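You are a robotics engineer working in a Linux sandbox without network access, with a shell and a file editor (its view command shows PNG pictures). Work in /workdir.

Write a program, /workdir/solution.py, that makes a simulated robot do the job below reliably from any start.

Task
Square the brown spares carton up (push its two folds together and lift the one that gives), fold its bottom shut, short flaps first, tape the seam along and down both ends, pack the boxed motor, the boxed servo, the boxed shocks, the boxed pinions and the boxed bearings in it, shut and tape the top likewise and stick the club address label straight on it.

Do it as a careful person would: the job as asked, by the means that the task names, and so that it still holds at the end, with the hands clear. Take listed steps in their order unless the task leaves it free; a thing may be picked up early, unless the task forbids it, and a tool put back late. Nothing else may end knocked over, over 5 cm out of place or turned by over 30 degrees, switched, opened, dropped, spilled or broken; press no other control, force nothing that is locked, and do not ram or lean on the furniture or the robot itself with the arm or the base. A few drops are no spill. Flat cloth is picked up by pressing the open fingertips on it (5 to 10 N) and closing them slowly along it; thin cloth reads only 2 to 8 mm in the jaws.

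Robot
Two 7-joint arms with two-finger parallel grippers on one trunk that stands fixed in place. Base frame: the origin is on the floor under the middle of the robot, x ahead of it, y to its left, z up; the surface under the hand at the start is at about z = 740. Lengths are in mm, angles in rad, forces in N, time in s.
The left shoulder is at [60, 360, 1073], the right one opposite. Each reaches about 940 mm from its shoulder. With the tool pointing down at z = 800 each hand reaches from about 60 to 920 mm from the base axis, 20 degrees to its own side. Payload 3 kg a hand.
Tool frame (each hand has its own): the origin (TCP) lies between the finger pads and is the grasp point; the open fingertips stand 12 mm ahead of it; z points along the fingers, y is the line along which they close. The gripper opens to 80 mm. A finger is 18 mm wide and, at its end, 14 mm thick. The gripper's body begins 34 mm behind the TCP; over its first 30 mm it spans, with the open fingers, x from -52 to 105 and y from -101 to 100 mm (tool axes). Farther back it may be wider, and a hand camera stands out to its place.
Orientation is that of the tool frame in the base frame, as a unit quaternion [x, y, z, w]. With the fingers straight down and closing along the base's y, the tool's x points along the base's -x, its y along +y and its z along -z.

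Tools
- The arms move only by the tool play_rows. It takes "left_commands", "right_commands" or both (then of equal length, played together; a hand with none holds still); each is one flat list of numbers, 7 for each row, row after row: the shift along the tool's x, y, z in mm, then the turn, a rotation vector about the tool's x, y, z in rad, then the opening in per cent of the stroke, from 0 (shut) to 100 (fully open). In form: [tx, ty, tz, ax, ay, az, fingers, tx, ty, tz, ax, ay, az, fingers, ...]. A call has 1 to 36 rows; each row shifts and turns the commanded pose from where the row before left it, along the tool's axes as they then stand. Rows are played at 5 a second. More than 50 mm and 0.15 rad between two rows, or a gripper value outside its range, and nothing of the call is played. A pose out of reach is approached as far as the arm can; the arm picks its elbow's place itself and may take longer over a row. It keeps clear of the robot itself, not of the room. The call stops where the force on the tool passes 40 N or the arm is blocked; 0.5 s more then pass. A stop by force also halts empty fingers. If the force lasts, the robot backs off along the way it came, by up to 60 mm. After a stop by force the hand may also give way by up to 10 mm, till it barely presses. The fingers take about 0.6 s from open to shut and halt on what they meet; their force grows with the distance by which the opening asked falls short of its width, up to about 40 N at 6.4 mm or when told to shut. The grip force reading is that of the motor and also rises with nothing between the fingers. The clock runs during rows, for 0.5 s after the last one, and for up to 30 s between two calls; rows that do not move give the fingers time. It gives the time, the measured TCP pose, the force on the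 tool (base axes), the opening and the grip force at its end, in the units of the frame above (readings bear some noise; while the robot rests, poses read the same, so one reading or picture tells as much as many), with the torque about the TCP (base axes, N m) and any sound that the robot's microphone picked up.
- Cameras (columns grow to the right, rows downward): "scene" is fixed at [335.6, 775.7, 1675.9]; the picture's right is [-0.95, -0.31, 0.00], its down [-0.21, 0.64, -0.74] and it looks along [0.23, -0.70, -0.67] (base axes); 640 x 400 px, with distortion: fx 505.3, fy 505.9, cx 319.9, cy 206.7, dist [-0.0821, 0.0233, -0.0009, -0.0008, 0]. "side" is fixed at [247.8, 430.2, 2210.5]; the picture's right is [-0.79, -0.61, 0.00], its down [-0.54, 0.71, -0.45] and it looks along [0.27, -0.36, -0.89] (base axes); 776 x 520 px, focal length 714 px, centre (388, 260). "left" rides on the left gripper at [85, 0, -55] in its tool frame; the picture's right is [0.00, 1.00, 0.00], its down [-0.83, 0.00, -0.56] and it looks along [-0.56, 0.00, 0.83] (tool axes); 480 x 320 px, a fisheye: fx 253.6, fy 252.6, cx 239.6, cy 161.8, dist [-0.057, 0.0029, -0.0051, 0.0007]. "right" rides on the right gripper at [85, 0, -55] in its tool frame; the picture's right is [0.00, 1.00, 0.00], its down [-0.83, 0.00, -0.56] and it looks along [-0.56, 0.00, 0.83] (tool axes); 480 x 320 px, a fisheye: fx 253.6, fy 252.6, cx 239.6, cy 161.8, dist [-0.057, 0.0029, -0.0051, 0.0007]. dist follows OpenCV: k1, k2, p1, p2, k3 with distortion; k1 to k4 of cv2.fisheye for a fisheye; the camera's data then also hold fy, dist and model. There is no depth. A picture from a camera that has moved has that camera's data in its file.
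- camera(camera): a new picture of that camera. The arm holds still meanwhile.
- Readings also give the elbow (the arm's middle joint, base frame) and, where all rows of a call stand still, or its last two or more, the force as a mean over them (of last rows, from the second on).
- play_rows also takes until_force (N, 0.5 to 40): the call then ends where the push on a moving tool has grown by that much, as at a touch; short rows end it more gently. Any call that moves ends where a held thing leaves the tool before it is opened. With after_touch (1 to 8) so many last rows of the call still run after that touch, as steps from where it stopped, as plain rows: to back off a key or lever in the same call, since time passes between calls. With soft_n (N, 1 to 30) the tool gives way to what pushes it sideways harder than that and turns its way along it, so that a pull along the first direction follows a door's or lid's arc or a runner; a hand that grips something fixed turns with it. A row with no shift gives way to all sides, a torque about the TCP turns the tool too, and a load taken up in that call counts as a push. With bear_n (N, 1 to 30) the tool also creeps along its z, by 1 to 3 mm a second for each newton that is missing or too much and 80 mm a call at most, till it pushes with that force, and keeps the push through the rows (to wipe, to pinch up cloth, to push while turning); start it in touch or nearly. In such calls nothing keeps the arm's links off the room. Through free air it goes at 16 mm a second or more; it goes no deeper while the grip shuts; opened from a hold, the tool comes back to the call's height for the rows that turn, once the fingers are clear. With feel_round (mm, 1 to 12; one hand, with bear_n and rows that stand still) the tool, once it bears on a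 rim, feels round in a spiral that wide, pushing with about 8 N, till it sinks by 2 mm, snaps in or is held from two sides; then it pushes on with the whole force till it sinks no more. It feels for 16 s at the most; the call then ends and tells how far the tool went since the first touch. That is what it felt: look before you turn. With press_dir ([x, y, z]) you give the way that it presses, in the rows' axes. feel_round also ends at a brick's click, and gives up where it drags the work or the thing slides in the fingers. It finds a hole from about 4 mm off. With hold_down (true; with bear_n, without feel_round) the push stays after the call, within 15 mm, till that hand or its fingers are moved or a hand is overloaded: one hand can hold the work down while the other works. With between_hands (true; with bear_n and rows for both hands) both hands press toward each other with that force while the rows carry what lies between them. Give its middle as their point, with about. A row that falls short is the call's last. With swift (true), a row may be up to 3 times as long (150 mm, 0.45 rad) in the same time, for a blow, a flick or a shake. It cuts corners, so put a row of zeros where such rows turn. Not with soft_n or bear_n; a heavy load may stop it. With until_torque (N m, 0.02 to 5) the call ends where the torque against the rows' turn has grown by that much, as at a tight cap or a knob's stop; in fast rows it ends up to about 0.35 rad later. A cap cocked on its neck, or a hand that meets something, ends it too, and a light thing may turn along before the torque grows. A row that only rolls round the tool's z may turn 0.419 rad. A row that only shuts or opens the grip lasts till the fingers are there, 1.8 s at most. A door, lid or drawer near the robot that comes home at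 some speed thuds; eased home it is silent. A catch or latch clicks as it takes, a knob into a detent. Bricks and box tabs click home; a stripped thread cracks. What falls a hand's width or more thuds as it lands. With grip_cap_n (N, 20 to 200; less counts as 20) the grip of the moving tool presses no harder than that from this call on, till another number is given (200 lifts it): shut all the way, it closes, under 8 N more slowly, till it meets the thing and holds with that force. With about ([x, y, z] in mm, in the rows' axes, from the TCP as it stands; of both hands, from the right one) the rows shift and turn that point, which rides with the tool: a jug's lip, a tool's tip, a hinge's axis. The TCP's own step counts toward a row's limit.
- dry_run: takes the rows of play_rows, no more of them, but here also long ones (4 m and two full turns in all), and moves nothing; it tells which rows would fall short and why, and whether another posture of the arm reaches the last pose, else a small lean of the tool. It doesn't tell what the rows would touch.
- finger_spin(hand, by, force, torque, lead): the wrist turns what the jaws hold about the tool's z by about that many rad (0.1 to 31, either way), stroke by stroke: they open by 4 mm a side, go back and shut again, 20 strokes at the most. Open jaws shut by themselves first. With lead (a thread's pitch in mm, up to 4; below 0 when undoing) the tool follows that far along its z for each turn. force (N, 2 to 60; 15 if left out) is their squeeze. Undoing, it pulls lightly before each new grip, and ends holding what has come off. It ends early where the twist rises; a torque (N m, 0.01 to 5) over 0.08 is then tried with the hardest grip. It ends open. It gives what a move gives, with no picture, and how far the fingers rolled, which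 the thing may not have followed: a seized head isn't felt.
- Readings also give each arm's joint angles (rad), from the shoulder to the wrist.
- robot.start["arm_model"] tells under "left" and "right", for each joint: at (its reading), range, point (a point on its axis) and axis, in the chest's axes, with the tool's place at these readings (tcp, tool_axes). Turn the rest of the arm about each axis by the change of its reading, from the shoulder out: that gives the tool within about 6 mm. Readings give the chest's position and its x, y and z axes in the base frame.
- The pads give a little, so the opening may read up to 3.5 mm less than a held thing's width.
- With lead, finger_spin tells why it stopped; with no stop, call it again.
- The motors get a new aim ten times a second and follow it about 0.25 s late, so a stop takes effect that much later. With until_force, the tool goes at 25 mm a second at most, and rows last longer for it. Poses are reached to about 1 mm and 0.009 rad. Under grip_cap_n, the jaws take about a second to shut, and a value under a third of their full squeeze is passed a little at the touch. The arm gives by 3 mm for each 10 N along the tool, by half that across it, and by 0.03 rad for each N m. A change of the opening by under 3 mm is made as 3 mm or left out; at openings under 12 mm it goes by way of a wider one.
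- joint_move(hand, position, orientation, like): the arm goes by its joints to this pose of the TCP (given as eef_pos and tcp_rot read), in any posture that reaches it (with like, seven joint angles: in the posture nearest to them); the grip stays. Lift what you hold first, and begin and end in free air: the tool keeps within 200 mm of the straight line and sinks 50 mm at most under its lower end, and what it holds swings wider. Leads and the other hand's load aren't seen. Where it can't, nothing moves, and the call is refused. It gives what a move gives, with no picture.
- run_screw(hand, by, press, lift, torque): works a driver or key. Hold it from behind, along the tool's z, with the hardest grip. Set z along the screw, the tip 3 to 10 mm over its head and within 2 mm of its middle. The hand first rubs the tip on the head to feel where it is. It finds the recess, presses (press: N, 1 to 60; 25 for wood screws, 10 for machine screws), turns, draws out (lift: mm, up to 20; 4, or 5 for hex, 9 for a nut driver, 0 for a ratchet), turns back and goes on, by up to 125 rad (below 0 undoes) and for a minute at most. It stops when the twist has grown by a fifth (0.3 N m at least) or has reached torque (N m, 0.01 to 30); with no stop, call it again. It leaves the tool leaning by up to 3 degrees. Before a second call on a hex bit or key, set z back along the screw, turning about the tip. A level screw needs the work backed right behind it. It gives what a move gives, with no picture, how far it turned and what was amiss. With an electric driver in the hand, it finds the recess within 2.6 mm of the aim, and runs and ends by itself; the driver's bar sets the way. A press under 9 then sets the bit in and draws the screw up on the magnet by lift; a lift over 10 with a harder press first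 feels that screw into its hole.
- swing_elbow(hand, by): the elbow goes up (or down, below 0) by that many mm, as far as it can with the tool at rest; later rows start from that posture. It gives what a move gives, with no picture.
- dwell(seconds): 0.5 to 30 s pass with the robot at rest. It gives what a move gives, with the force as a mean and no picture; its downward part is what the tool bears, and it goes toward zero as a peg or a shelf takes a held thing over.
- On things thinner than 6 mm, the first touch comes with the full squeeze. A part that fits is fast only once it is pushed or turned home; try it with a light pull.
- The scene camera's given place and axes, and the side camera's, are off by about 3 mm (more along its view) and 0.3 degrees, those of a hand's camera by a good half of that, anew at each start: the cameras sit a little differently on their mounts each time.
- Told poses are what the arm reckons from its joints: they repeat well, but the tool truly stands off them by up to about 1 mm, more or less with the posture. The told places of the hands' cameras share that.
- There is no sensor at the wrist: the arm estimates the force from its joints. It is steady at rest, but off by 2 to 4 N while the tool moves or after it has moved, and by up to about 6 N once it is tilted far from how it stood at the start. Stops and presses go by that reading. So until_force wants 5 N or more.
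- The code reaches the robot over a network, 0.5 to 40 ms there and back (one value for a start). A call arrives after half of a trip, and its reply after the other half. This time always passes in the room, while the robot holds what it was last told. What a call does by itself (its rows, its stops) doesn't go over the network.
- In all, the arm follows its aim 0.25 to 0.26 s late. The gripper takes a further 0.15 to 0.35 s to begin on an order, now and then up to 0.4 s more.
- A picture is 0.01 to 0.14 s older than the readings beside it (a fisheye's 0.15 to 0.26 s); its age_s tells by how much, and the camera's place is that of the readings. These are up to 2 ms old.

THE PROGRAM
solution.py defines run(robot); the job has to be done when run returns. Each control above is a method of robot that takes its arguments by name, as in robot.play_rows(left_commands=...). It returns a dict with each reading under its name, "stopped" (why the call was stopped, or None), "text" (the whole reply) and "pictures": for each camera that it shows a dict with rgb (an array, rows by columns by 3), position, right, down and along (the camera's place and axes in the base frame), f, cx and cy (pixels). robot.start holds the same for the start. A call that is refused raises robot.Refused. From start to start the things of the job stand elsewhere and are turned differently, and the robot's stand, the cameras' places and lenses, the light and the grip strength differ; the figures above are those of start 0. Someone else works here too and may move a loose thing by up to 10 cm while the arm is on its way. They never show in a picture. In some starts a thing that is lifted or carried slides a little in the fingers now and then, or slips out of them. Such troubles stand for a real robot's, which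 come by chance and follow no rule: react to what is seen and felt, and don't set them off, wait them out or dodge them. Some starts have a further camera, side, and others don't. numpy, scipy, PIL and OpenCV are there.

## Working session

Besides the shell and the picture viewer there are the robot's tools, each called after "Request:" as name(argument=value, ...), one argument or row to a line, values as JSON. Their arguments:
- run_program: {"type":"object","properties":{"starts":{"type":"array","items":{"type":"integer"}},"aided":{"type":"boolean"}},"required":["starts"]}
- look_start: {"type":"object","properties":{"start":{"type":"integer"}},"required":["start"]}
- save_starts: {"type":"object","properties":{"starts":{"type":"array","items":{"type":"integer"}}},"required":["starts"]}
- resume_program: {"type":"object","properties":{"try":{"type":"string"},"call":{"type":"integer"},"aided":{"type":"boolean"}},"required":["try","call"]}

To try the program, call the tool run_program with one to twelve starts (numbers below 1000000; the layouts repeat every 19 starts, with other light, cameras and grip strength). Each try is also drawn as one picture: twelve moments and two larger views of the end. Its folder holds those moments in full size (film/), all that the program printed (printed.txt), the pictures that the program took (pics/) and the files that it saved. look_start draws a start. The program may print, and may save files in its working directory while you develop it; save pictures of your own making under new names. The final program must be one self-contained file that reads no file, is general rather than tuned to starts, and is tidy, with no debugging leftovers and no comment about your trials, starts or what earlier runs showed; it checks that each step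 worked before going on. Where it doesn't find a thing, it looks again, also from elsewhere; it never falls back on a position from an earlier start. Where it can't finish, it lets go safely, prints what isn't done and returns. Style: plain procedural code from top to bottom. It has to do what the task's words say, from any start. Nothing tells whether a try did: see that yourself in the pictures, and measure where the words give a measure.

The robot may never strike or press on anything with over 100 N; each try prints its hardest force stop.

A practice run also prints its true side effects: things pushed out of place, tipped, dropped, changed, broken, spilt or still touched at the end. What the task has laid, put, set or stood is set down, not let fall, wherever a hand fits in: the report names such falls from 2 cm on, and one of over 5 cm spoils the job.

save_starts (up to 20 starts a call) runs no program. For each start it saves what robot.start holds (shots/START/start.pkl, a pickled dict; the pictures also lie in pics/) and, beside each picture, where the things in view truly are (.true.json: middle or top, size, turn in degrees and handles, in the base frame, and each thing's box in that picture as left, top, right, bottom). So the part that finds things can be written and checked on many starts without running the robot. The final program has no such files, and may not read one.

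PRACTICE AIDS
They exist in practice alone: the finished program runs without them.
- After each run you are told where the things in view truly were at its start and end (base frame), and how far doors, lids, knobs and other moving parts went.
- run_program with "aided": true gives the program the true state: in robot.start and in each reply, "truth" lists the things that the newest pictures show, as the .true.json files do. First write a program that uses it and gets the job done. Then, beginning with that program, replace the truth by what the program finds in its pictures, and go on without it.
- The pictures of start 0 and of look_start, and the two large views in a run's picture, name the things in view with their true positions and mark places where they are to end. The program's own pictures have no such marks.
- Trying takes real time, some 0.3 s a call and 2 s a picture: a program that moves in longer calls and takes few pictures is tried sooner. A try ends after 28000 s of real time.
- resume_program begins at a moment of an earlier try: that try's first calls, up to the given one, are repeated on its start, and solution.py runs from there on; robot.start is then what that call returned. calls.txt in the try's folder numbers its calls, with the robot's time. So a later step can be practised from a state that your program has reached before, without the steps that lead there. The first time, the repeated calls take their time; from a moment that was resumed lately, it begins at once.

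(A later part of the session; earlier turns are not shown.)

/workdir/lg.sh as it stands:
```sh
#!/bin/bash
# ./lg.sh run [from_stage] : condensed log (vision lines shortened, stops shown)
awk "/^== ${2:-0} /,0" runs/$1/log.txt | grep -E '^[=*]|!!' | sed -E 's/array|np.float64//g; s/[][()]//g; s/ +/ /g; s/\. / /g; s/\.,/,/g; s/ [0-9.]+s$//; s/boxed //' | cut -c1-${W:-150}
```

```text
truly, parts that move: brown spares carton back bottom flap turns from 90 (shut) to 0 (open) degrees: 0 at the start, -92.6 to 90.3 on the way, 90 at the end; brown spares carton front bottom flap turns from 90 (shut) to 0 (open) degrees: 0 at the start, -93.8 to 90.4 on the way, 90 at the end; brown spares carton left bottom flap turns from 90 (shut) to 0 (open) degrees: 0 at the start, 0 to 144.7 on the way, 89.7 at the end; rear left buggy wheel turns from 0 (shut) to 360 (open) degrees: -0 at the start, -0 to -0 on the way, -0 at the end; brown spares carton back wall turns from 90 (shut) to 0 (open) degrees: 178 at the start, 45.4 to 178 on the way, 91.5 at the end; brown spares carton right wall turns from 90 (shut) to 0 (open) degrees: 2 at the start, 2 to 134.6 on the way, 88.5 at the end; rear right buggy wheel turns from 0 (shut) to 360 (open) degrees: -0 at the start, -0 to -0 on the way, -0 at the end; brown spares carton left wall turns from 90 (shut) to 0 (open) degrees: 2 at the start, 2 to 134.6 on the way, 88.5 at the end

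start 61: the program ran to its end; ended at 500 s after 230 calls; force stops 0; side effects: none; picture: runs/074_start61/film.png
truly, at the start (base frame, mm): brown spares carton middle [534.0, -210.0, 742.0], turned -148.0 degrees; boxed motor middle [716.0, 96.0, 760.0], turned -164.0 degrees; brown spares carton inside top [510.0, -172.0, 813.0], turned -148.0 degrees; boxed servo middle [504.0, 136.0, 753.0], turned 171.0 degrees; boxed shocks middle [737.0, -131.0, 751.0], turned 163.0 degrees; boxed pinions middle [615.0, -50.0, 750.0], turned 137.0 degrees; boxed bearings middle [468.0, -43.0, 752.0], turned 70.0 degrees; club address label middle [824.0, 111.0, 815.0], turned -72.0 degrees; brown spares carton back top flap middle [462.0, -357.0, 751.0], turned to 0.0 degrees (shut 90.0, open 0.0); brown spares carton back wall middle [416.0, -285.0, 751.0], turned to 178.0 degrees (shut 90.0, open 0.0); brown spares carton back bottom flap middle [370.0, -212.0, 751.0], turned to 0.0 degrees (shut 90.0, open 0.0); blue battery strap middle [598.0, 205.0, 747.0], turned 0.0 degrees; brown spares carton front top flap middle [581.0, -282.0, 742.0], turned to 0.0 degrees (shut 90.0, open 0.0); red finned motor clamp middle [732.0, 207.0, 757.0], turned -90.0 degrees; brown spares carton left top flap middle [604.0, -263.0, 748.0], turned to 0.0 degrees (shut 90.0, open 0.0); brown spares carton left wall middle [560.0, -193.0, 748.0], turned to 2.0 degrees (shut 90.0, open 0.0)
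truly, at the end (base frame, mm): brown spares carton middle [545.0, -199.0, 861.0], turned 0.0 degrees; boxed motor middle [471.0, 274.0, 760.0], turned 180.0 degrees; brown spares carton inside top [545.0, -127.0, 906.0], turned 0.0 degrees; boxed servo middle [462.0, 164.0, 753.0], turned 0.0 degrees; boxed shocks middle [381.0, 185.0, 751.0], turned 45.0 degrees; boxed pinions middle [382.0, 114.0, 750.0], turned 90.0 degrees; boxed bearings middle [370.0, 4.0, 752.0], turned 45.0 degrees; club address label middle [824.0, 111.0, 815.0], turned -72.0 degrees; brown spares carton front bottom flap middle [545.0, -226.0, 935.0], turned to -49.7 degrees (shut 90.0, open 0.0); brown spares carton back bottom flap middle [555.0, -29.0, 936.0], turned to -47.4 degrees (shut 90.0, open 0.0); brown spares carton back wall middle [555.0, -56.0, 861.0], turned to 93.9 degrees (shut 90.0, open 0.0); brown spares carton left bottom flap middle [449.0, -127.0, 944.0], turned to 0.3 degrees (shut 90.0, open 0.0); rear left buggy wheel middle [533.0, 365.0, 802.0], turned to -0.0 degrees (shut 0.0, open 360.0); yellow capped oil middle [586.0, -582.0, 791.0], turned -90.0 degrees; long stick pack middle [578.0, 269.0, 752.0], turned 0.0 degrees; blue battery strap middle [598.0, 205.0, 747.0], turned 0.0 degrees
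truly, parts that move: brown spares carton back top flap turns from 90 (shut) to 0 (open) degrees: 0 at the start, -0.1 to 0.7 on the way, 0.2 at the end; brown spares carton back wall turns from 90 (shut) to 0 (open) degrees: 178 at the start, 45 to 178 on the way, 93.9 at the end; brown spares carton back bottom flap turns from 90 (shut) to 0 (open) degrees: 0 at the start, -91.2 to 0 on the way, -47.4 at the end; brown spares carton front top flap turns from 90 (shut) to 0 (open) degrees: 0 at the start, 0 to 2.2 on the way, 1.4 at the end; brown spares carton left top flap turns from 90 (shut) to 0 (open) degrees: 0 at the start, 0 to 0 on the way, -0 at the end; brown spares carton left wall turns from 90 (shut) to 0 (open) degrees: 2 at the start, 2 to 135 on the way, 86.1 at the end; rear left buggy wheel turns from 0 (shut) to 360 (open) degrees: -0 at the start, -0 to -0 on the way, -0 at the end; brown spares carton left bottom flap turns from 90 (shut) to 0 (open) degrees: 0 at the start, 0 to 0.3 on the way, 0.3 at the end
Stopped: the flaps do not stay folded. Not done: fold the bottom, tape the bottom, turn the carton over, open the top flaps, pack the boxes, fold the top, tape the top, stick the label on.

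start 63: the program ran to its end; ended at 1224 s after 632 calls; force stops 1, the hardest at 40 N; side effects: boxed motor was let fall 2 cm into its place; boxed servo was let fall 4 cm into its place; picture: runs/074_start63/film.png
truly, at the start (base frame, mm): brown spares carton middle [641.0, -80.0, 742.0], turned -78.0 degrees; boxed motor middle [519.0, 142.0, 760.0], turned 39.0 degrees; brown spares carton inside top [597.0, -90.0, 813.0], turned -78.0 degrees; boxed servo middle [512.0, 43.0, 753.0], turned 109.0 degrees; boxed shocks middle [655.0, 166.0, 751.0], turned -78.0 degrees; boxed pinions middle [695.0, 87.0, 750.0], turned -89.0 degrees; boxed bearings middle [634.0, 76.0, 752.0], turned 177.0 degrees; club address label middle [857.0, 144.0, 815.0], turned -88.0 degrees; brown spares carton back bottom flap middle [586.0, -235.0, 751.0], turned to 0.0 degrees (shut 90.0, open 0.0); rear left buggy wheel middle [583.0, 415.0, 802.0], turned to -0.0 degrees (shut 0.0, open 360.0); brown spares carton front bottom flap middle [556.0, -99.0, 742.0], turned to 0.0 degrees (shut 90.0, open 0.0); brown spares carton left bottom flap middle [554.0, -69.0, 748.0], turned to 0.0 degrees (shut 90.0, open 0.0); long stick pack middle [628.0, 319.0, 752.0], turned 0.0 degrees; blue battery strap middle [648.0, 255.0, 747.0], turned 0.0 degrees; brown spares carton back wall middle [671.0, -217.0, 751.0], turned to 178.0 degrees (shut 90.0, open 0.0); brown spares carton left wall middle [634.0, -51.0, 748.0], turned to 2.0 degrees (shut 90.0, open 0.0)
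truly, at the end (base frame, mm): brown spares carton middle [556.0, -141.0, 792.0], turned 178.0 degrees; boxed motor middle [557.0, -105.0, 765.0], turned 89.0 degrees; brown spares carton inside top [558.0, -69.0, 748.0], turned 178.0 degrees; boxed servo middle [557.0, -51.0, 756.0], turned 89.0 degrees; boxed shocks middle [557.0, -51.0, 780.0], turned -92.0 degrees; boxed pinions middle [555.0, -105.0, 795.0], turned 178.0 degrees; boxed bearings middle [556.0, -52.0, 803.0], turned 178.0 degrees; club address label middle [556.0, -40.0, 845.0], turned -92.0 degrees; brown spares carton back top flap middle [556.0, -32.0, 843.0], turned to 90.3 degrees (shut 90.0, open 0.0); brown spares carton front top flap middle [557.0, -105.0, 843.0], turned to 90.3 degrees (shut 90.0, open 0.0); brown spares carton back wall middle [558.0, 3.0, 792.0], turned to 91.5 degrees (shut 90.0, open 0.0); brown spares carton right top flap middle [491.0, -65.0, 839.0], turned to 90.0 degrees (shut 90.0, open 0.0); long stick pack middle [628.0, 319.0, 752.0], turned 0.0 degrees; yellow capped oil middle [636.0, -532.0, 791.0], turned -90.0 degrees; blue battery strap middle [648.0, 255.0, 747.0], turned 0.0 degrees; orange towel middle [407.0, -559.0, 760.0], its own corners [[422.0, -567.0, 743.0], [497.0, -494.0, 743.0], [444.0, -485.0, 775.0], [430.0, -713.0, 759.0]], 29% lying open
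truly, parts that move: brown spares carton back bottom flap turns from 90 (shut) to 0 (open) degrees: 0 at the start, -93.5 to 90.3 on the way, 90 at the end; rear left buggy wheel turns from 0 (shut) to 360 (open) degrees: -0 at the start, -0 to -0 on the way, -0 at the end; brown spares carton front bottom flap turns from 90 (shut) to 0 (open) degrees: 0 at the start, -94.3 to 90.4 on the way, 90 at the end; brown spares carton left bottom flap turns from 90 (shut) to 0 (open) degrees: 0 at the start, 0 to 145.6 on the way, 89.7 at the end; brown spares carton back wall turns from 90 (shut) to 0 (open) degrees: 178 at the start, 46 to 178 on the way, 91.5 at the end; brown spares carton left wall turns from 90 (shut) to 0 (open) degrees: 2 at the start, 2 to 134 on the way, 88.5 at the end; brown spares carton left top flap turns from 90 (shut) to 0 (open) degrees: 0 at the start, -85 to 146.7 on the way, 90 at the end; brown spares carton front top flap turns from 90 (shut) to 0 (open) degrees: 0 at the start, -120.7 to 90.4 on the way, 90.3 at the end

start 64: the program ran to its end; ended at 1081 s after 587 calls; force stops 1, the hardest at 40 N; side effects: spare bearings box is still touched; boxed servo was let fall 3 cm into its place; picture: runs/074_start64/film.png
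truly, at the start (base frame, mm): brown spares carton middle [607.0, -142.0, 742.0], turned -76.0 degrees; boxed motor middle [498.0, 145.0, 760.0], turned -74.0 degrees; brown spares carton inside top [564.0, -153.0, 813.0], turned -76.0 degrees; boxed servo middle [676.0, 46.0, 753.0], turned 9.0 degrees; boxed shocks middle [709.0, 120.0, 751.0], turned -93.0 degrees; boxed pinions middle [523.0, 13.0, 750.0], turned -152.0 degrees; boxed bearings middle [799.0, -31.0, 752.0], turned 171.0 degrees; club address label middle [816.0, 144.0, 815.0], turned -94.0 degrees; blue battery strap middle [598.0, 205.0, 747.0], turned 0.0 degrees; long stick pack middle [578.0, 269.0, 752.0], turned 0.0 degrees; rear left buggy wheel middle [533.0, 365.0, 802.0], turned to -0.0 degrees (shut 0.0, open 360.0); red finned motor clamp middle [732.0, 207.0, 757.0], turned -90.0 degrees; silver buggy motor middle [712.0, 271.0, 758.0], turned 0.0 degrees; brown spares carton back bottom flap middle [557.0, -299.0, 751.0], turned to 0.0 degrees (shut 90.0, open 0.0); brown spares carton back wall middle [640.0, -278.0, 751.0], turned to 178.0 degrees (shut 90.0, open 0.0); rear right buggy wheel middle [707.0, 365.0, 802.0], turned to -0.0 degrees (shut 0.0, open 360.0)
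truly, at the end (base frame, mm): brown spares carton middle [557.0, -190.0, 792.0], turned 177.0 degrees; boxed motor middle [558.0, -160.0, 765.0], turned -92.0 degrees; brown spares carton inside top [561.0, -118.0, 748.0], turned 177.0 degrees; boxed servo middle [560.0, -103.0, 757.0], turned -93.0 degrees; boxed shocks middle [559.0, -105.0, 781.0], turned 87.0 degrees; boxed pinions middle [559.0, -157.0, 795.0], turned 177.0 degrees; boxed bearings middle [371.0, -337.0, 990.0], turned -45.0 degrees; club address label middle [816.0, 144.0, 815.0], turned -94.0 degrees; brown spares carton front top flap middle [555.0, -224.0, 852.0], turned to -75.5 degrees (shut 90.0, open 0.0); brown spares carton right top flap middle [431.0, -111.0, 862.0], turned to -51.1 degrees (shut 90.0, open 0.0); brown spares carton right wall middle [459.0, -112.0, 792.0], turned to 89.3 degrees (shut 90.0, open 0.0); brown spares carton right bottom flap middle [494.0, -114.0, 746.0], turned to 89.8 degrees (shut 90.0, open 0.0); brown spares carton front bottom flap middle [559.0, -154.0, 742.0], turned to 90.1 degrees (shut 90.0, open 0.0); orange towel middle [357.0, -609.0, 760.0], its own corners [[372.0, -616.0, 743.0], [447.0, -544.0, 743.0], [394.0, -535.0, 775.0], [380.0, -763.0, 759.0]], 29% lying open; yellow capped oil middle [586.0, -582.0, 791.0], turned -90.0 degrees; brown spares carton back top flap middle [566.0, -12.0, 855.0], turned to -70.5 degrees (shut 90.0, open 0.0)
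truly, parts that move: rear left buggy wheel turns from 0 (shut) to 360 (open) degrees: -0 at the start, -2.8 to 21.4 on the way, 21.4 at the end; brown spares carton back bottom flap turns from 90 (shut) to 0 (open) degrees: 0 at the start, -92.3 to 90.3 on the way, 90 at the end; brown spares carton back wall turns from 90 (shut) to 0 (open) degrees: 178 at the start, 47.2 to 178 on the way, 90.7 at the end; rear right buggy wheel turns from 0 (shut) to 360 (open) degrees: -0 at the start, -0.9 to -0 on the way, -0.9 at the end; brown spares carton front bottom flap turns from 90 (shut) to 0 (open) degrees: 0 at the start, -92.5 to 90.4 on the way, 90.1 at the end; brown spares carton left bottom flap turns from 90 (shut) to 0 (open) degrees: 0 at the start, 0 to 141.9 on the way, 89.8 at the end; brown spares carton right bottom flap turns from 90 (shut) to 0 (open) degrees: -0 at the start, -0 to 145.4 on the way, 89.8 at the end; brown spares carton left wall turns from 90 (shut) to 0 (open) degrees: 2 at the start, 2 to 121.9 on the way, 89.3 at the end
Stopped: out of reach. Not done: pack the boxes, fold the top, tape the top, stick the label on.

start 67: the program ran to its end; ended at 399 s after 212 calls; force stops 1, the hardest at 40 N; side effects: none; picture: runs/074_start67/film.png
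truly, at the start (base frame, mm): brown spares carton middle [553.0, -124.0, 742.0], turned -63.0 degrees; boxed motor middle [727.0, 60.0, 760.0], turned 171.0 degrees; brown spares carton inside top [514.0, -144.0, 813.0], turned -63.0 degrees; boxed servo middle [440.0, 106.0, 753.0], turned -46.0 degrees; boxed shocks middle [598.0, 118.0, 751.0], turned 62.0 degrees; boxed pinions middle [520.0, 60.0, 750.0], turned 74.0 degrees; boxed bearings middle [832.0, -16.0, 752.0], turned 159.0 degrees; club address label middle [824.0, 118.0, 815.0], turned -69.0 degrees; silver buggy motor middle [712.0, 271.0, 758.0], turned 0.0 degrees; red finned motor clamp middle [732.0, 207.0, 757.0], turned -90.0 degrees; rear right buggy wheel middle [707.0, 365.0, 802.0], turned to -0.0 degrees (shut 0.0, open 360.0); long stick pack middle [578.0, 269.0, 752.0], turned 0.0 degrees; blue battery strap middle [598.0, 205.0, 747.0], turned 0.0 degrees; rear left buggy wheel middle [533.0, 365.0, 802.0], turned to -0.0 degrees (shut 0.0, open 360.0); label feeder middle [848.0, 127.0, 777.0], turned -69.0 degrees; brown spares carton back bottom flap middle [541.0, -288.0, 751.0], turned to 0.0 degrees (shut 90.0, open 0.0)
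truly, at the end (base frame, mm): boxed motor middle [369.0, 205.0, 760.0], turned -180.0 degrees; brown spares carton inside top [514.0, -144.0, 813.0], turned -63.0 degrees; boxed servo middle [382.0, 104.0, 753.0], turned -179.0 degrees; boxed shocks middle [430.0, 294.0, 751.0], turned -135.0 degrees; boxed pinions middle [452.0, 216.0, 750.0], turned -44.0 degrees; boxed bearings middle [832.0, -16.0, 752.0], turned 159.0 degrees; club address label middle [824.0, 118.0, 815.0], turned -69.0 degrees; rear left buggy wheel middle [533.0, 365.0, 802.0], turned to -0.0 degrees (shut 0.0, open 360.0); red tape gun middle [614.0, -438.0, 769.0], turned 10.0 degrees; long stick pack middle [578.0, 269.0, 752.0], turned 0.0 degrees; brown spares carton back bottom flap middle [541.0, -288.0, 751.0], turned to 0.0 degrees (shut 90.0, open 0.0); blue battery strap middle [598.0, 205.0, 747.0], turned 0.0 degrees; yellow capped oil middle [586.0, -582.0, 791.0], turned -90.0 degrees; brown spares carton back wall middle [618.0, -248.0, 751.0], turned to 178.0 degrees (shut 90.0, open 0.0); blue capped oil middle [586.0, -638.0, 791.0], turned -90.0 degrees; purple capped oil middle [636.0, -610.0, 791.0], turned -90.0 degrees
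truly, parts that move: rear right buggy wheel turns from 0 (shut) to 360 (open) degrees: -0 at the start, -0 to -0 on the way, -0 at the end; rear left buggy wheel turns from 0 (shut) to 360 (open) degrees: -0 at the start, -0 to -0 on the way, -0 at the end; brown spares carton back bottom flap turns from 90 (shut) to 0 (open) degrees: 0 at the start, 0 to 0 on the way, 0 at the end; brown spares carton left top flap turns from 90 (shut) to 0 (open) degrees: 0 at the start, 0 to 0 on the way, 0 at the end; brown spares carton front top flap turns from 90 (shut) to 0 (open) degrees: 0 at the start, 0 to 0 on the way, 0 at the end; brown spares carton back top flap turns from 90 (shut) to 0 (open) degrees: 0 at the start, 0 to 0 on the way, 0 at the end; brown spares carton left wall turns from 90 (shut) to 0 (open) degrees: 2 at the start, 2 to 2 on the way, 2 at the end; brown spares carton back wall turns from 90 (shut) to 0 (open) degrees: 178 at the start, 178 to 178 on the way, 178 at the end
Stopped: the boxes could not be cleared from the work place. Not done: make room, square the carton up, stand it bottom up, open the bottom flaps, fold the bottom, tape the bottom, turn the carton over, open the top flaps, pack the boxes, fold the top, tape the top, stick the label on.

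start 68: the program ran to its end; ended at 1206 s after 640 calls; force stops 0; side effects: boxed motor was let fall 2 cm into its place; boxed servo was let fall 3 cm into its place; picture: runs/074_start68/film.png
truly, at the start (base frame, mm): brown spares carton middle [520.0, -183.0, 742.0], turned -107.0 degrees; boxed motor middle [691.0, -30.0, 760.0], turned -114.0 degrees; brown spares carton inside top [477.0, -170.0, 813.0], turned -107.0 degrees; boxed servo middle [441.0, 39.0, 753.0], turned 172.0 degrees; boxed shocks middle [717.0, -210.0, 751.0], turned -28.0 degrees; boxed pinions middle [598.0, -18.0, 750.0], turned -13.0 degrees; boxed bearings middle [811.0, -107.0, 752.0], turned 22.0 degrees; club address label middle [836.0, 22.0, 815.0], turned -74.0 degrees; rear left buggy wheel middle [533.0, 265.0, 802.0], turned to -0.0 degrees (shut 0.0, open 360.0); long stick pack middle [578.0, 169.0, 752.0], turned 0.0 degrees; blue battery strap middle [598.0, 105.0, 747.0], turned 0.0 degrees; brown spares carton back top flap middle [561.0, -342.0, 751.0], turned to 0.0 degrees (shut 90.0, open 0.0); brown spares carton back wall middle [479.0, -317.0, 751.0], turned to 178.0 degrees (shut 90.0, open 0.0); brown spares carton right top flap middle [549.0, -370.0, 744.0], turned to -0.0 degrees (shut 90.0, open 0.0); brown spares carton right wall middle [470.0, -346.0, 744.0], turned to 2.0 degrees (shut 90.0, open 0.0); silver buggy motor middle [712.0, 171.0, 758.0], turned 0.0 degrees
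truly, at the end (base frame, mm): brown spares carton middle [559.0, -238.0, 792.0], turned 177.0 degrees; boxed motor middle [560.0, -203.0, 765.0], turned -94.0 degrees; brown spares carton inside top [562.0, -166.0, 748.0], turned 177.0 degrees; boxed servo middle [563.0, -151.0, 757.0], turned 88.0 degrees; boxed shocks middle [563.0, -147.0, 781.0], turned -93.0 degrees; boxed pinions middle [560.0, -205.0, 795.0], turned -3.0 degrees; boxed bearings middle [562.0, -147.0, 804.0], turned -3.0 degrees; club address label middle [836.0, 22.0, 815.0], turned -74.0 degrees; brown spares carton back top flap middle [564.0, -60.0, 855.0], turned to -70.9 degrees (shut 90.0, open 0.0); brown spares carton front top flap middle [558.0, -272.0, 854.0], turned to -72.9 degrees (shut 90.0, open 0.0); long stick pack middle [578.0, 169.0, 752.0], turned 0.0 degrees; blue battery strap middle [598.0, 105.0, 747.0], turned 0.0 degrees; brown spares carton right top flap middle [432.0, -161.0, 863.0], turned to -48.4 degrees (shut 90.0, open 0.0); brown spares carton back wall middle [563.0, -94.0, 792.0], turned to 91.4 degrees (shut 90.0, open 0.0); rear right buggy wheel middle [707.0, 265.0, 802.0], turned to -0.0 degrees (shut 0.0, open 360.0); yellow capped oil middle [586.0, -682.0, 791.0], turned -90.0 degrees
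truly, parts that move: rear left buggy wheel turns from 0 (shut) to 360 (open) degrees: -0 at the start, -0 to -0 on the way, -0 at the end; brown spares carton back top flap turns from 90 (shut) to 0 (open) degrees: 0 at the start, -119.5 to 0.8 on the way, -70.9 at the end; brown spares carton back wall turns from 90 (shut) to 0 (open) degrees: 178 at the start, 47.2 to 178 on the way, 91.4 at the end; brown spares carton right top flap turns from 90 (shut) to 0 (open) degrees: -0 at the start, -83.6 to -0 on the way, -48.4 at the end; brown spares carton right wall turns from 90 (shut) to 0 (open) degrees: 2 at the start, 2 to 132.8 on the way, 88.6 at the end; brown spares carton back bottom flap turns from 90 (shut) to 0 (open) degrees: 0 at the start, -93 to 90.3 on the way, 90 at the end; rear right buggy wheel turns from 0 (shut) to 360 (open) degrees: -0 at the start, -0 to -0 on the way, -0 at the end; brown spares carton left top flap turns from 90 (shut) to 0 (open) degrees: 0 at the start, -83.8 to 0 on the way, -48.4 at the end
Stopped: the flaps do not stay folded. Not done: fold the top, tape the top, stick the label on.

start 69: the program ran to its end; ended at 73 s after 27 calls; force stops 0; side effects: none; picture: runs/074_start69/film.png
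truly, at the start (base frame, mm): brown spares carton middle [681.0, -139.0, 742.0], turned -108.0 degrees; boxed motor middle [520.0, 135.0, 760.0], turned 173.0 degrees; brown spares carton inside top [638.0, -126.0, 814.0], turned -108.0 degrees; boxed servo middle [515.0, 45.0, 753.0], turned -65.0 degrees; boxed shocks middle [425.0, 120.0, 751.0], turned 14.0 degrees; boxed pinions middle [621.0, 33.0, 750.0], turned -18.0 degrees; boxed bearings middle [711.0, 80.0, 752.0], turned 127.0 degrees; club address label middle [825.0, 138.0, 815.0], turned -87.0 degrees; red finned motor clamp middle [732.0, 207.0, 757.0], turned -90.0 degrees; blue battery strap middle [598.0, 205.0, 747.0], turned 0.0 degrees; silver buggy motor middle [712.0, 271.0, 758.0], turned 0.0 degrees; long stick pack middle [578.0, 269.0, 752.0], turned 0.0 degrees; rear right buggy wheel middle [707.0, 365.0, 802.0], turned to -0.0 degrees (shut 0.0, open 360.0); rear left buggy wheel middle [533.0, 365.0, 802.0], turned to -0.0 degrees (shut 0.0, open 360.0); label feeder middle [851.0, 140.0, 777.0], turned -87.0 degrees; brown spares carton back bottom flap middle [556.0, -246.0, 751.0], turned to 0.0 degrees (shut 90.0, open 0.0)
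truly, at the end (base frame, mm): boxed motor middle [520.0, 135.0, 760.0], turned 173.0 degrees; brown spares carton inside top [638.0, -126.0, 814.0], turned -108.0 degrees; boxed servo middle [515.0, 45.0, 753.0], turned -65.0 degrees; boxed shocks middle [425.0, 120.0, 751.0], turned 14.0 degrees; boxed pinions middle [621.0, 33.0, 750.0], turned -18.0 degrees; boxed bearings middle [711.0, 80.0, 752.0], turned 127.0 degrees; club address label middle [825.0, 138.0, 815.0], turned -87.0 degrees; rear left buggy wheel middle [533.0, 365.0, 802.0], turned to -0.0 degrees (shut 0.0, open 360.0); long stick pack middle [578.0, 269.0, 752.0], turned 0.0 degrees; blue battery strap middle [598.0, 205.0, 747.0], turned 0.0 degrees; red tape gun middle [620.0, -451.0, 769.0], turned 8.0 degrees; brown spares carton right bottom flap middle [551.0, -276.0, 744.0], turned to -0.0 degrees (shut 90.0, open 0.0); brown spares carton back bottom flap middle [556.0, -246.0, 751.0], turned to 0.0 degrees (shut 90.0, open 0.0); yellow capped oil middle [586.0, -582.0, 791.0], turned -90.0 degrees; brown spares carton right wall middle [629.0, -301.0, 744.0], turned to 2.0 degrees (shut 90.0, open 0.0); brown spares carton back wall middle [638.0, -273.0, 751.0], turned to 178.0 degrees (shut 90.0, open 0.0)
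truly, parts that move: rear right buggy wheel turns from 0 (shut) to 360 (open) degrees: -0 at the start, -0 to -0 on the way, -0 at the end; rear left buggy wheel turns from 0 (shut) to 360 (open) degrees: -0 at the start, -0 to -0 on the way, -0 at the end; brown spares carton back bottom flap turns from 90 (shut) to 0 (open) degrees: 0 at the start, 0 to 0 on the way, 0 at the end; brown spares carton right bottom flap turns from 90 (shut) to 0 (open) degrees: -0 at the start, -0 to -0 on the way, -0 at the end; brown spares carton left bottom flap turns from 90 (shut) to 0 (open) degrees: 0 at the start, 0 to 0 on the way, 0 at the end; brown spares carton left wall turns from 90 (shut) to 0 (open) degrees: 2 at the start, 2 to 2 on the way, 2 at the end; brown spares carton front bottom flap turns from 90 (shut) to 0 (open) degrees: 0 at the start, 0 to 0 on the way, 0 at the end; brown spares carton left top flap turns from 90 (shut) to 0 (open) degrees: 0 at the start, 0 to 0 on the way, 0 at the end
Stopped: the carton is not to be seen. Not done: find the things, make room, square the carton up, stand it bottom up, open the bottom flaps, fold the bottom, tape the bottom, turn the carton over, open the top flaps, pack the boxes, fold the top, tape the top, stick the label on.

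start 70: the program ran to its end; ended at 482 s after 228 calls; force stops 0; side effects: none; picture: runs/074_start70/film.png
truly, at the start (base frame, mm): brown spares carton middle [617.0, 10.0, 742.0], turned -54.0 degrees; boxed motor middle [679.0, 224.0, 760.0], turned 166.0 degrees; brown spares carton inside top [581.0, -16.0, 813.0], turned -54.0 degrees; boxed servo middle [783.0, 115.0, 753.0], turned -28.0 degrees; boxed shocks middle [833.0, 206.0, 751.0], turned -139.0 degrees; boxed pinions middle [832.0, 33.0, 750.0], turned 174.0 degrees; boxed bearings middle [507.0, 161.0, 752.0], turned -79.0 degrees; club address label middle [931.0, 213.0, 815.0], turned -77.0 degrees; brown spares carton back bottom flap middle [629.0, -154.0, 751.0], turned to 0.0 degrees (shut 90.0, open 0.0); red tape gun middle [726.0, -307.0, 769.0], turned 7.0 degrees; brown spares carton back wall middle [699.0, -104.0, 751.0], turned to 178.0 degrees (shut 90.0, open 0.0); yellow capped oil middle [686.0, -482.0, 791.0], turned -90.0 degrees; rear left buggy wheel middle [633.0, 465.0, 802.0], turned to -0.0 degrees (shut 0.0, open 360.0); brown spares carton front bottom flap middle [547.0, -41.0, 742.0], turned to 0.0 degrees (shut 90.0, open 0.0); brown spares carton back top flap middle [769.0, -53.0, 751.0], turned to 0.0 degrees (shut 90.0, open 0.0); brown spares carton left bottom flap middle [533.0, -14.0, 748.0], turned to 0.0 degrees (shut 90.0, open 0.0)
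truly, at the end (base frame, mm): brown spares carton middle [505.0, -134.0, 861.0], turned 2.0 degrees; boxed motor middle [480.0, 390.0, 760.0], turned 0.0 degrees; brown spares carton inside top [503.0, -62.0, 906.0], turned 2.0 degrees; boxed servo middle [550.0, 378.0, 753.0], turned 0.0 degrees; boxed shocks middle [499.0, 470.0, 751.0], turned -135.0 degrees; boxed pinions middle [572.0, 470.0, 750.0], turned 180.0 degrees; boxed bearings middle [437.0, 310.0, 752.0], turned -89.0 degrees; club address label middle [931.0, 213.0, 815.0], turned -77.0 degrees; brown spares carton back bottom flap middle [508.0, -18.0, 934.0], turned to 51.8 degrees (shut 90.0, open 0.0); brown spares carton front bottom flap middle [504.0, -106.0, 934.0], turned to 51.6 degrees (shut 90.0, open 0.0); brown spares carton back wall middle [507.0, 10.0, 861.0], turned to 92.8 degrees (shut 90.0, open 0.0); brown spares carton left bottom flap middle [440.0, -66.0, 909.0], turned to 88.8 degrees (shut 90.0, open 0.0); brown spares carton right bottom flap middle [572.0, -58.0, 909.0], turned to 88.8 degrees (shut 90.0, open 0.0); orange towel middle [457.0, -509.0, 760.0], its own corners [[472.0, -516.0, 743.0], [547.0, -444.0, 743.0], [494.0, -435.0, 775.0], [480.0, -663.0, 759.0]], 29% lying open; brown spares carton left wall middle [404.0, -65.0, 861.0], turned to 87.2 degrees (shut 90.0, open 0.0); brown spares carton back top flap middle [507.0, 10.0, 775.0], turned to 0.6 degrees (shut 90.0, open 0.0)
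truly, parts that move: brown spares carton back bottom flap turns from 90 (shut) to 0 (open) degrees: 0 at the start, -93.3 to 90.3 on the way, 51.8 at the end; brown spares carton back wall turns from 90 (shut) to 0 (open) degrees: 178 at the start, 46.5 to 178 on the way, 92.8 at the end; rear left buggy wheel turns from 0 (shut) to 360 (open) degrees: -0 at the start, -0 to -0 on the way, -0 at the end; brown spares carton front bottom flap turns from 90 (shut) to 0 (open) degrees: 0 at the start, -92.9 to 90.3 on the way, 51.6 at the end; brown spares carton back top flap turns from 90 (shut) to 0 (open) degrees: 0 at the start, -0.7 to 1.5 on the way, 0.6 at the end; brown spares carton left bottom flap turns from 90 (shut) to 0 (open) degrees: 0 at the start, 0 to 146.4 on the way, 88.8 at the end; brown spares carton left wall turns from 90 (shut) to 0 (open) degrees: 2 at the start, 2 to 133.5 on the way, 87.2 at the end; brown spares carton left top flap turns from 90 (shut) to 0 (open) degrees: 0 at the start, 0 to 0 on the way, 0 at the end
Stopped: the tape gun is not to be seen. Not done: tape the bottom, turn the carton over, open the top flaps, pack the boxes, fold the top, tape the top, stick the label on.

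start 71: the program ran to its end; ended at 571 s after 268 calls; force stops 2, the hardest at 40 N; side effects: none; picture: runs/074_start71/film.png
truly, at the start (base frame, mm): brown spares carton middle [596.0, -179.0, 742.0], turned -102.0 degrees; boxed motor middle [651.0, 68.0, 760.0], turned 166.0 degrees; brown spares carton inside top [552.0, -170.0, 813.0], turned -102.0 degrees; boxed servo middle [446.0, -32.0, 753.0], turned -113.0 degrees; boxed shocks middle [681.0, -21.0, 751.0], turned 115.0 degrees; boxed pinions middle [583.0, -11.0, 750.0], turned -76.0 degrees; boxed bearings middle [759.0, -114.0, 752.0], turned 88.0 degrees; club address label middle [806.0, 46.0, 815.0], turned -87.0 degrees; rear left buggy wheel middle [533.0, 315.0, 802.0], turned to -0.0 degrees (shut 0.0, open 360.0); long stick pack middle [578.0, 219.0, 752.0], turned 0.0 degrees; blue battery strap middle [598.0, 155.0, 747.0], turned 0.0 degrees; silver buggy motor middle [712.0, 221.0, 758.0], turned 0.0 degrees; red finned motor clamp middle [732.0, 157.0, 757.0], turned -90.0 degrees; rear right buggy wheel middle [707.0, 315.0, 802.0], turned to -0.0 degrees (shut 0.0, open 360.0); brown spares carton back wall middle [567.0, -316.0, 751.0], turned to 178.0 degrees (shut 90.0, open 0.0); brown spares carton right wall middle [561.0, -346.0, 744.0], turned to 2.0 degrees (shut 90.0, open 0.0)
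truly, at the end (base frame, mm): brown spares carton middle [550.0, -239.0, 861.0], turned 0.0 degrees; boxed motor middle [460.0, 191.0, 760.0], turned 45.0 degrees; brown spares carton inside top [549.0, -167.0, 906.0], turned 0.0 degrees; boxed servo middle [381.0, -30.0, 753.0], turned -44.0 degrees; boxed shocks middle [370.0, 181.0, 751.0], turned 45.0 degrees; boxed pinions middle [459.0, 121.0, 750.0], turned -90.0 degrees; boxed bearings middle [390.0, 91.0, 752.0], turned 90.0 degrees; club address label middle [806.0, 46.0, 815.0], turned -87.0 degrees; brown spares carton back bottom flap middle [551.0, -68.0, 936.0], turned to -48.4 degrees (shut 90.0, open 0.0); brown spares carton front bottom flap middle [550.0, -265.0, 935.0], turned to -49.1 degrees (shut 90.0, open 0.0); brown spares carton back wall middle [551.0, -95.0, 861.0], turned to 91.0 degrees (shut 90.0, open 0.0); brown spares carton left bottom flap middle [484.0, -167.0, 911.0], turned to 85.1 degrees (shut 90.0, open 0.0); rear left buggy wheel middle [533.0, 315.0, 802.0], turned to -0.0 degrees (shut 0.0, open 360.0); long stick pack middle [578.0, 219.0, 752.0], turned 0.0 degrees; blue battery strap middle [598.0, 155.0, 747.0], turned 0.0 degrees; red tape gun middle [624.0, -523.0, 769.0], turned -1.0 degrees
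truly, parts that move: rear left buggy wheel turns from 0 (shut) to 360 (open) degrees: -0 at the start, -0 to -0 on the way, -0 at the end; rear right buggy wheel turns from 0 (shut) to 360 (open) degrees: -0 at the start, -0 to -0 on the way, -0 at the end; brown spares carton back wall turns from 90 (shut) to 0 (open) degrees: 178 at the start, 45.6 to 178 on the way, 91 at the end; brown spares carton right wall turns from 90 (shut) to 0 (open) degrees: 2 at the start, 2 to 134.4 on the way, 89 at the end; brown spares carton back bottom flap turns from 90 (shut) to 0 (open) degrees: 0 at the start, -93.2 to 0 on the way, -48.4 at the end; brown spares carton right bottom flap turns from 90 (shut) to 0 (open) degrees: -0 at the start, -0 to 149.1 on the way, 90.2 at the end; brown spares carton back top flap turns from 90 (shut) to 0 (open) degrees: 0 at the start, 0 to 0.3 on the way, 0.2 at the end; brown spares carton left wall turns from 90 (shut) to 0 (open) degrees: 2 at the start, 2 to 98.9 on the way, 89 at the end
Stopped: the flaps do not stay folded. Not done: fold the bottom, tape the bottom, turn the carton over, open the top flaps, pack the boxes, fold the top, tape the top, stick the label on.

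start 75: the program ran to its end; ended at 1118 s after 590 calls; force stops 1, the hardest at 40 N; side effects: boxed servo was let fall 4 cm into its place; picture: runs/074_start75/film.png
truly, at the start (base frame, mm): boxed motor middle [468.0, 131.0, 760.0], turned 0.0 degrees; brown spares carton inside top [603.0, -23.0, 813.0], turned -163.0 degrees; boxed servo middle [573.0, 121.0, 753.0], turned -104.0 degrees; boxed shocks middle [772.0, 62.0, 751.0], turned -119.0 degrees; boxed pinions middle [649.0, 137.0, 750.0], turned 96.0 degrees; boxed bearings middle [832.0, -40.0, 752.0], turned 56.0 degrees; club address label middle [871.0, 142.0, 815.0], turned -91.0 degrees; brown spares carton left top flap middle [668.0, -136.0, 748.0], turned to 0.0 degrees (shut 90.0, open 0.0); brown spares carton front top flap middle [641.0, -149.0, 742.0], turned to 0.0 degrees (shut 90.0, open 0.0); red tape gun middle [713.0, -347.0, 769.0], turned 3.0 degrees; brown spares carton back top flap middle [507.0, -189.0, 751.0], turned to 0.0 degrees (shut 90.0, open 0.0); rear left buggy wheel middle [583.0, 415.0, 802.0], turned to -0.0 degrees (shut 0.0, open 360.0); brown spares carton left wall middle [645.0, -57.0, 748.0], turned to 2.0 degrees (shut 90.0, open 0.0); brown spares carton back wall middle [482.0, -106.0, 751.0], turned to 178.0 degrees (shut 90.0, open 0.0); long stick pack middle [628.0, 319.0, 752.0], turned 0.0 degrees; blue battery strap middle [648.0, 255.0, 747.0], turned 0.0 degrees
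truly, at the end (base frame, mm): brown spares carton middle [554.0, -144.0, 792.0], turned 180.0 degrees; boxed motor middle [555.0, -111.0, 765.0], turned 90.0 degrees; brown spares carton inside top [554.0, -73.0, 748.0], turned 180.0 degrees; boxed servo middle [553.0, -56.0, 756.0], turned -90.0 degrees; boxed shocks middle [553.0, -57.0, 780.0], turned 90.0 degrees; boxed pinions middle [553.0, -111.0, 795.0], turned 0.0 degrees; boxed bearings middle [552.0, -58.0, 803.0], turned 1.0 degrees; club address label middle [556.0, -44.0, 845.0], turned -90.0 degrees; brown spares carton front top flap middle [554.0, -109.0, 843.0], turned to 90.3 degrees (shut 90.0, open 0.0); brown spares carton back top flap middle [553.0, -36.0, 843.0], turned to 90.3 degrees (shut 90.0, open 0.0); brown spares carton back wall middle [554.0, -1.0, 792.0], turned to 90.4 degrees (shut 90.0, open 0.0); long stick pack middle [628.0, 319.0, 752.0], turned 0.0 degrees; brown spares carton right top flap middle [487.0, -72.0, 839.0], turned to 89.9 degrees (shut 90.0, open 0.0); blue battery strap middle [648.0, 255.0, 747.0], turned 0.0 degrees; yellow capped oil middle [636.0, -532.0, 791.0], turned -90.0 degrees; orange towel middle [407.0, -559.0, 760.0], its own corners [[422.0, -566.0, 743.0], [497.0, -494.0, 743.0], [444.0, -485.0, 775.0], [430.0, -713.0, 759.0]], 29% lying open
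truly, parts that move: brown spares carton left top flap turns from 90 (shut) to 0 (open) degrees: 0 at the start, -84.7 to 143.2 on the way, 89.9 at the end; brown spares carton front top flap turns from 90 (shut) to 0 (open) degrees: 0 at the start, -124.5 to 90.4 on the way, 90.3 at the end; brown spares carton back top flap turns from 90 (shut) to 0 (open) degrees: 0 at the start, -119 to 90.4 on the way, 90.3 at the end; rear left buggy wheel turns from 0 (shut) to 360 (open) degrees: -0 at the start, -0 to -0 on the way, -0 at the end; brown spares carton left wall turns from 90 (shut) to 0 (open) degrees: 2 at the start, 2 to 134.1 on the way, 89.6 at the end; brown spares carton back wall turns from 90 (shut) to 0 (open) degrees: 178 at the start, 45.9 to 178 on the way, 90.4 at the end; brown spares carton left bottom flap turns from 90 (shut) to 0 (open) degrees: 0 at the start, 0 to 142.6 on the way, 89.7 at the end; brown spares carton front bottom flap turns from 90 (shut) to 0 (open) degrees: 0 at the start, -93.9 to 90.4 on the way, 90 at the end
```

```bash
cd /workdir
for r in 47 61 71; do echo "#### $r"; W=210 ./lg.sh 074_start$r 4 | sed -E 's/ C[-0-9,]+ y-?[0-9]+ t[0-9]+//; s/left hand out of reach, approached as far as the arm can/LOOR/; s/right hand out of reach, approached as far as the arm can/ROOR/; s/ [A-Za-z]+=-?[0-9]+//g' | head -14; done; echo "#### 68"; W=210 ./lg.sh 074_start68 10 | sed -E 's/ C[-0-9,]+ y-?[0-9]+ t[0-9]+//; s/left hand out of reach, approached as far as the arm can/LOOR/; s/ [A-Za-z]+=-?[0-9]+//g' | head -6; grep -h '   q' runs/074_start61/log.txt | head -3;  grep -h '   q' runs/074_start68/log.txt | head -3; grep -h "out of reach," runs/074_start{47,61,71,68}/log.txt | sed 's/.*can: //' | cut -c1-60 | sort | uniq -c
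```

```text
#### 47
== 4 open the bottom flaps call 175 03:37:47
* carton 546 -170 912 -1.0 42.81 912, -50, 3, 6 err -1, -1, 0, 1.0
== 5 fold the bottom call 186 03:38:18
 188 by_the_ends:5 L-1,0,1 w60.0 R-1,2,2 w60.0 !! ROOR: row 1
 190 fold_short:8 L-1,-1,1 w60.0 R1,1,2 w60.0 !! LOOR: row 4 row 4: the arm would meet the other arm; short by 7.0
* MISSED fold_short out of reach
* carton 546 -170 912 -2.5 42.27 912, -50, 3, 4 err -1, -1, 0, -0.5
 199 by_the_ends:5 L-2,0,1 w60.0 R0,1,0 w60.0 !! ROOR: row 1
 201 fold_short:8 L0,0,0 w60.0 R0,1,1 w60.0 !! LOOR: row 5 row 5: the arm would meet the other arm; short by 22.0 
* MISSED fold_short out of reach
* carton 546 -170 912 -2.5 42.9 912, -50, 3, 4 err -1, -1, 0, -0.5
 210 by_the_ends:5 L-2,0,0 w60.0 R1,1,1 w60.0 !! ROOR: row 1
 212 fold_short:8 L0,2,1 w60.0 R0,2,2 w60.0 !! LOOR: row 5 row 5: the arm would meet the other arm; short by 22.0 
* MISSED fold_short out of reach
#### 61
== 4 open the bottom flaps call 140 03:37:21
* carton 548 -129 912 0.0 47.41 912, -50, -2, 4 err -1, -2, 0, 0.0
== 5 fold the bottom call 151 03:37:55
 153 by_the_ends:5 L-1,-1,1 w60.1 R0,-1,1 w59.7 !! ROOR: row 1
 155 fold_short:8 L1,2,0 w60.1 R0,0,0 w59.7 !! LOOR: row 5 row 5: the arm would meet the other arm; short by 12.0 m
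* MISSED fold_short out of reach
* carton 548 -129 912 0.0 46.09 912, -50, -2, 4 err -1, -2, 0, 0.0
 164 by_the_ends:5 L-1,0,0 w60.1 R-1,0,0 w59.7 !! ROOR: row 1
 166 fold_short:8 L-1,-2,2 w60.1 R-1,0,1 w59.7 !! LOOR: row 5 row 5: the arm would meet the other arm; short by 12.
* MISSED fold_short out of reach
* carton 550 -129 912 0.0 43.74 912, -50, 3, 4 err 1, -2, 0, 0.0
 175 by_the_ends:5 L0,-1,0 w60.1 R0,-1,-1 w59.7 !! ROOR: row 1
 177 fold_short:8 L0,0,-1 w60.1 R1,0,-1 w59.7 !! LOOR: row 5 row 5: the arm would meet the other arm; short by 21.0
* MISSED fold_short out of reach
#### 71
== 4 open the bottom flaps call 172 03:37:44
* carton 550 -166 912 0.0 44.61 912, -50, -2, 6 err -0, 0, 0, 0.0
== 5 fold the bottom call 183 03:38:15
 185 by_the_ends:5 L0,0,-1 w59.8 R1,-1,0 w59.8 !! ROOR: row 1
 187 fold_short:8 L-1,0,0 w59.8 R1,0,-1 w59.8 !! LOOR: row 4 row 4: the arm would meet the other arm; short by 9.0 
* MISSED fold_short out of reach
* carton 550 -166 912 -0.5 44.4 912, -50, -2, 4 err -1, 0, 0, -0.5
 196 by_the_ends:5 L0,0,0 w59.8 R0,0,1 w59.8 !! ROOR: row 1
 198 fold_short:8 L1,0,0 w59.8 R0,0,1 w59.8 !! LOOR: row 4 row 4: the arm would meet the other arm; short by 4.0 mm
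* MISSED fold_short out of reach
* carton 552 -166 912 -1.0 43.43 912, -50, 3, 4 err 1, 0, 0, -1.0
 207 by_the_ends:5 L1,0,0 w59.8 R3,-2,-1 w59.8 !! ROOR: row 1
 209 fold_short:8 L-2,0,0 w59.8 R0,-2,0 w59.8 !! LOOR: row 4 row 4: the arm would meet the other arm; short by 4.0 
* MISSED fold_short out of reach
#### 68
== 10 fold the top call 554 03:50:49
 556 by_the_ends:5 L0,0,1 w60.0 R0,3,1 w60.0 !! right hand out of reach, approached as far as the arm can: row 1
 558 fold_short:8 L-2,0,1 w60.0 R-2,0,1 w60.0 !! LOOR: row 5 row 5: the arm would m
* MISSED fold_short out of reach
* carton 562 -164 843 -2.0 52.37 843, -70, -42, -2 err 0, 2, 0, 1.0
 568 by_the_ends:5 L0,0,-1 w60.0 R-1,2,1 w60.0 !! right hand out of reach, approached as far as the arm can: row 1
   q [-0.155, -0.621, 0.824, 2.407, 0.565, 1.035, -0.431] [-67.1, 279.1, 1363.1] [0.33, 0.445, -0.363, 1.356, 0.298, 1.525, -2.405] [264.0, -321.0, 1325.1]
   q [0.489, -0.01, 0.494, 2.182, -0.047, 0.901, 0.829] [102.9, 293.0, 1390.0] [0.586, 0.6, -0.419, 1.351, 0.284, 1.307, -2.866] [279.0, -255.1, 1290.9]
   q [0.471, -0.428, 0.288, 2.44, 0.168, 0.913, -0.127] [-3.0, 365.9, 1392.9] [0.377, 0.45, -0.428, 1.353, 0.328, 1.532, -2.419] [263.0, -315.9, 1325.1]
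   q [-0.147, -0.251, 0.63, 2.271, 0.171, 1.079, -0.396] [52.9, 310.0, 1395.9] [-0.019, 1.539, 0.908, 0.445, -0.449, 1.375, 1.417] [379.0, -301.1, 1032.0]
   q [-0.147, -0.279, 0.614, 2.217, 0.178, 1.159, -0.405] [44.9, 309.9, 1394.8] [-0.033, 1.288, 0.85, 0.443, -0.316, 1.587, 1.489] [380.9, -307.9, 1109.0]
   q [-0.147, -0.279, 0.614, 2.217, 0.178, 1.159, -0.405] [44.9, 309.9, 1394.8] [-0.037, 1.265, 0.846, 0.456, -0.311, 1.592, 1.494] [380.1, -310.1, 1116.0]
     37 row 1
      1 row 1 (row 1: the arm is stretched; short by 25.0 mm and 0.0
      1 row 1 (row 1: the arm is stretched; short by 5.0 mm and 0.0 
      1 row 2 (row 2: the arm would meet the other arm; short by 3.0
      1 row 4 (row 4: the arm would meet the other arm; short by 11.
      1 row 4 (row 4: the arm would meet the other arm; short by 16.
      1 row 4 (row 4: the arm would meet the other arm; short by 21.
      2 row 4 (row 4: the arm would meet the other arm; short by 4.0
      2 row 4 (row 4: the arm would meet the other arm; short by 7.0
      1 row 4 (row 4: the arm would meet the other arm; short by 8.0
      1 row 4 (row 4: the arm would meet the other arm; short by 9.0
      1 row 5 (row 5: the arm is stretched; short by 37.0 mm and 0.0
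      3 row 5 (row 5: the arm would meet the other arm; short by 12.
      2 row 5 (row 5: the arm would meet the other arm; short by 15.
      2 row 5 (row 5: the arm would meet the other arm; short by 16.
      1 row 5 (row 5: the arm would meet the other arm; short by 17.
      1 row 5 (row 5: the arm would meet the other arm; short by 20.
      1 row 5 (row 5: the arm would meet the other arm; short by 21.
      3 row 5 (row 5: the arm would meet the other arm; short by 22.
      2 row 5 (row 5: the arm would meet the other arm; short by 23.
      3 row 5 (row 5: the arm would meet the other arm; short by 27.
      1 row 5 (row 5: the arm would meet the other arm; short by 29.
      1 row 5 (row 5: the arm would meet the other arm; short by 6.0
```

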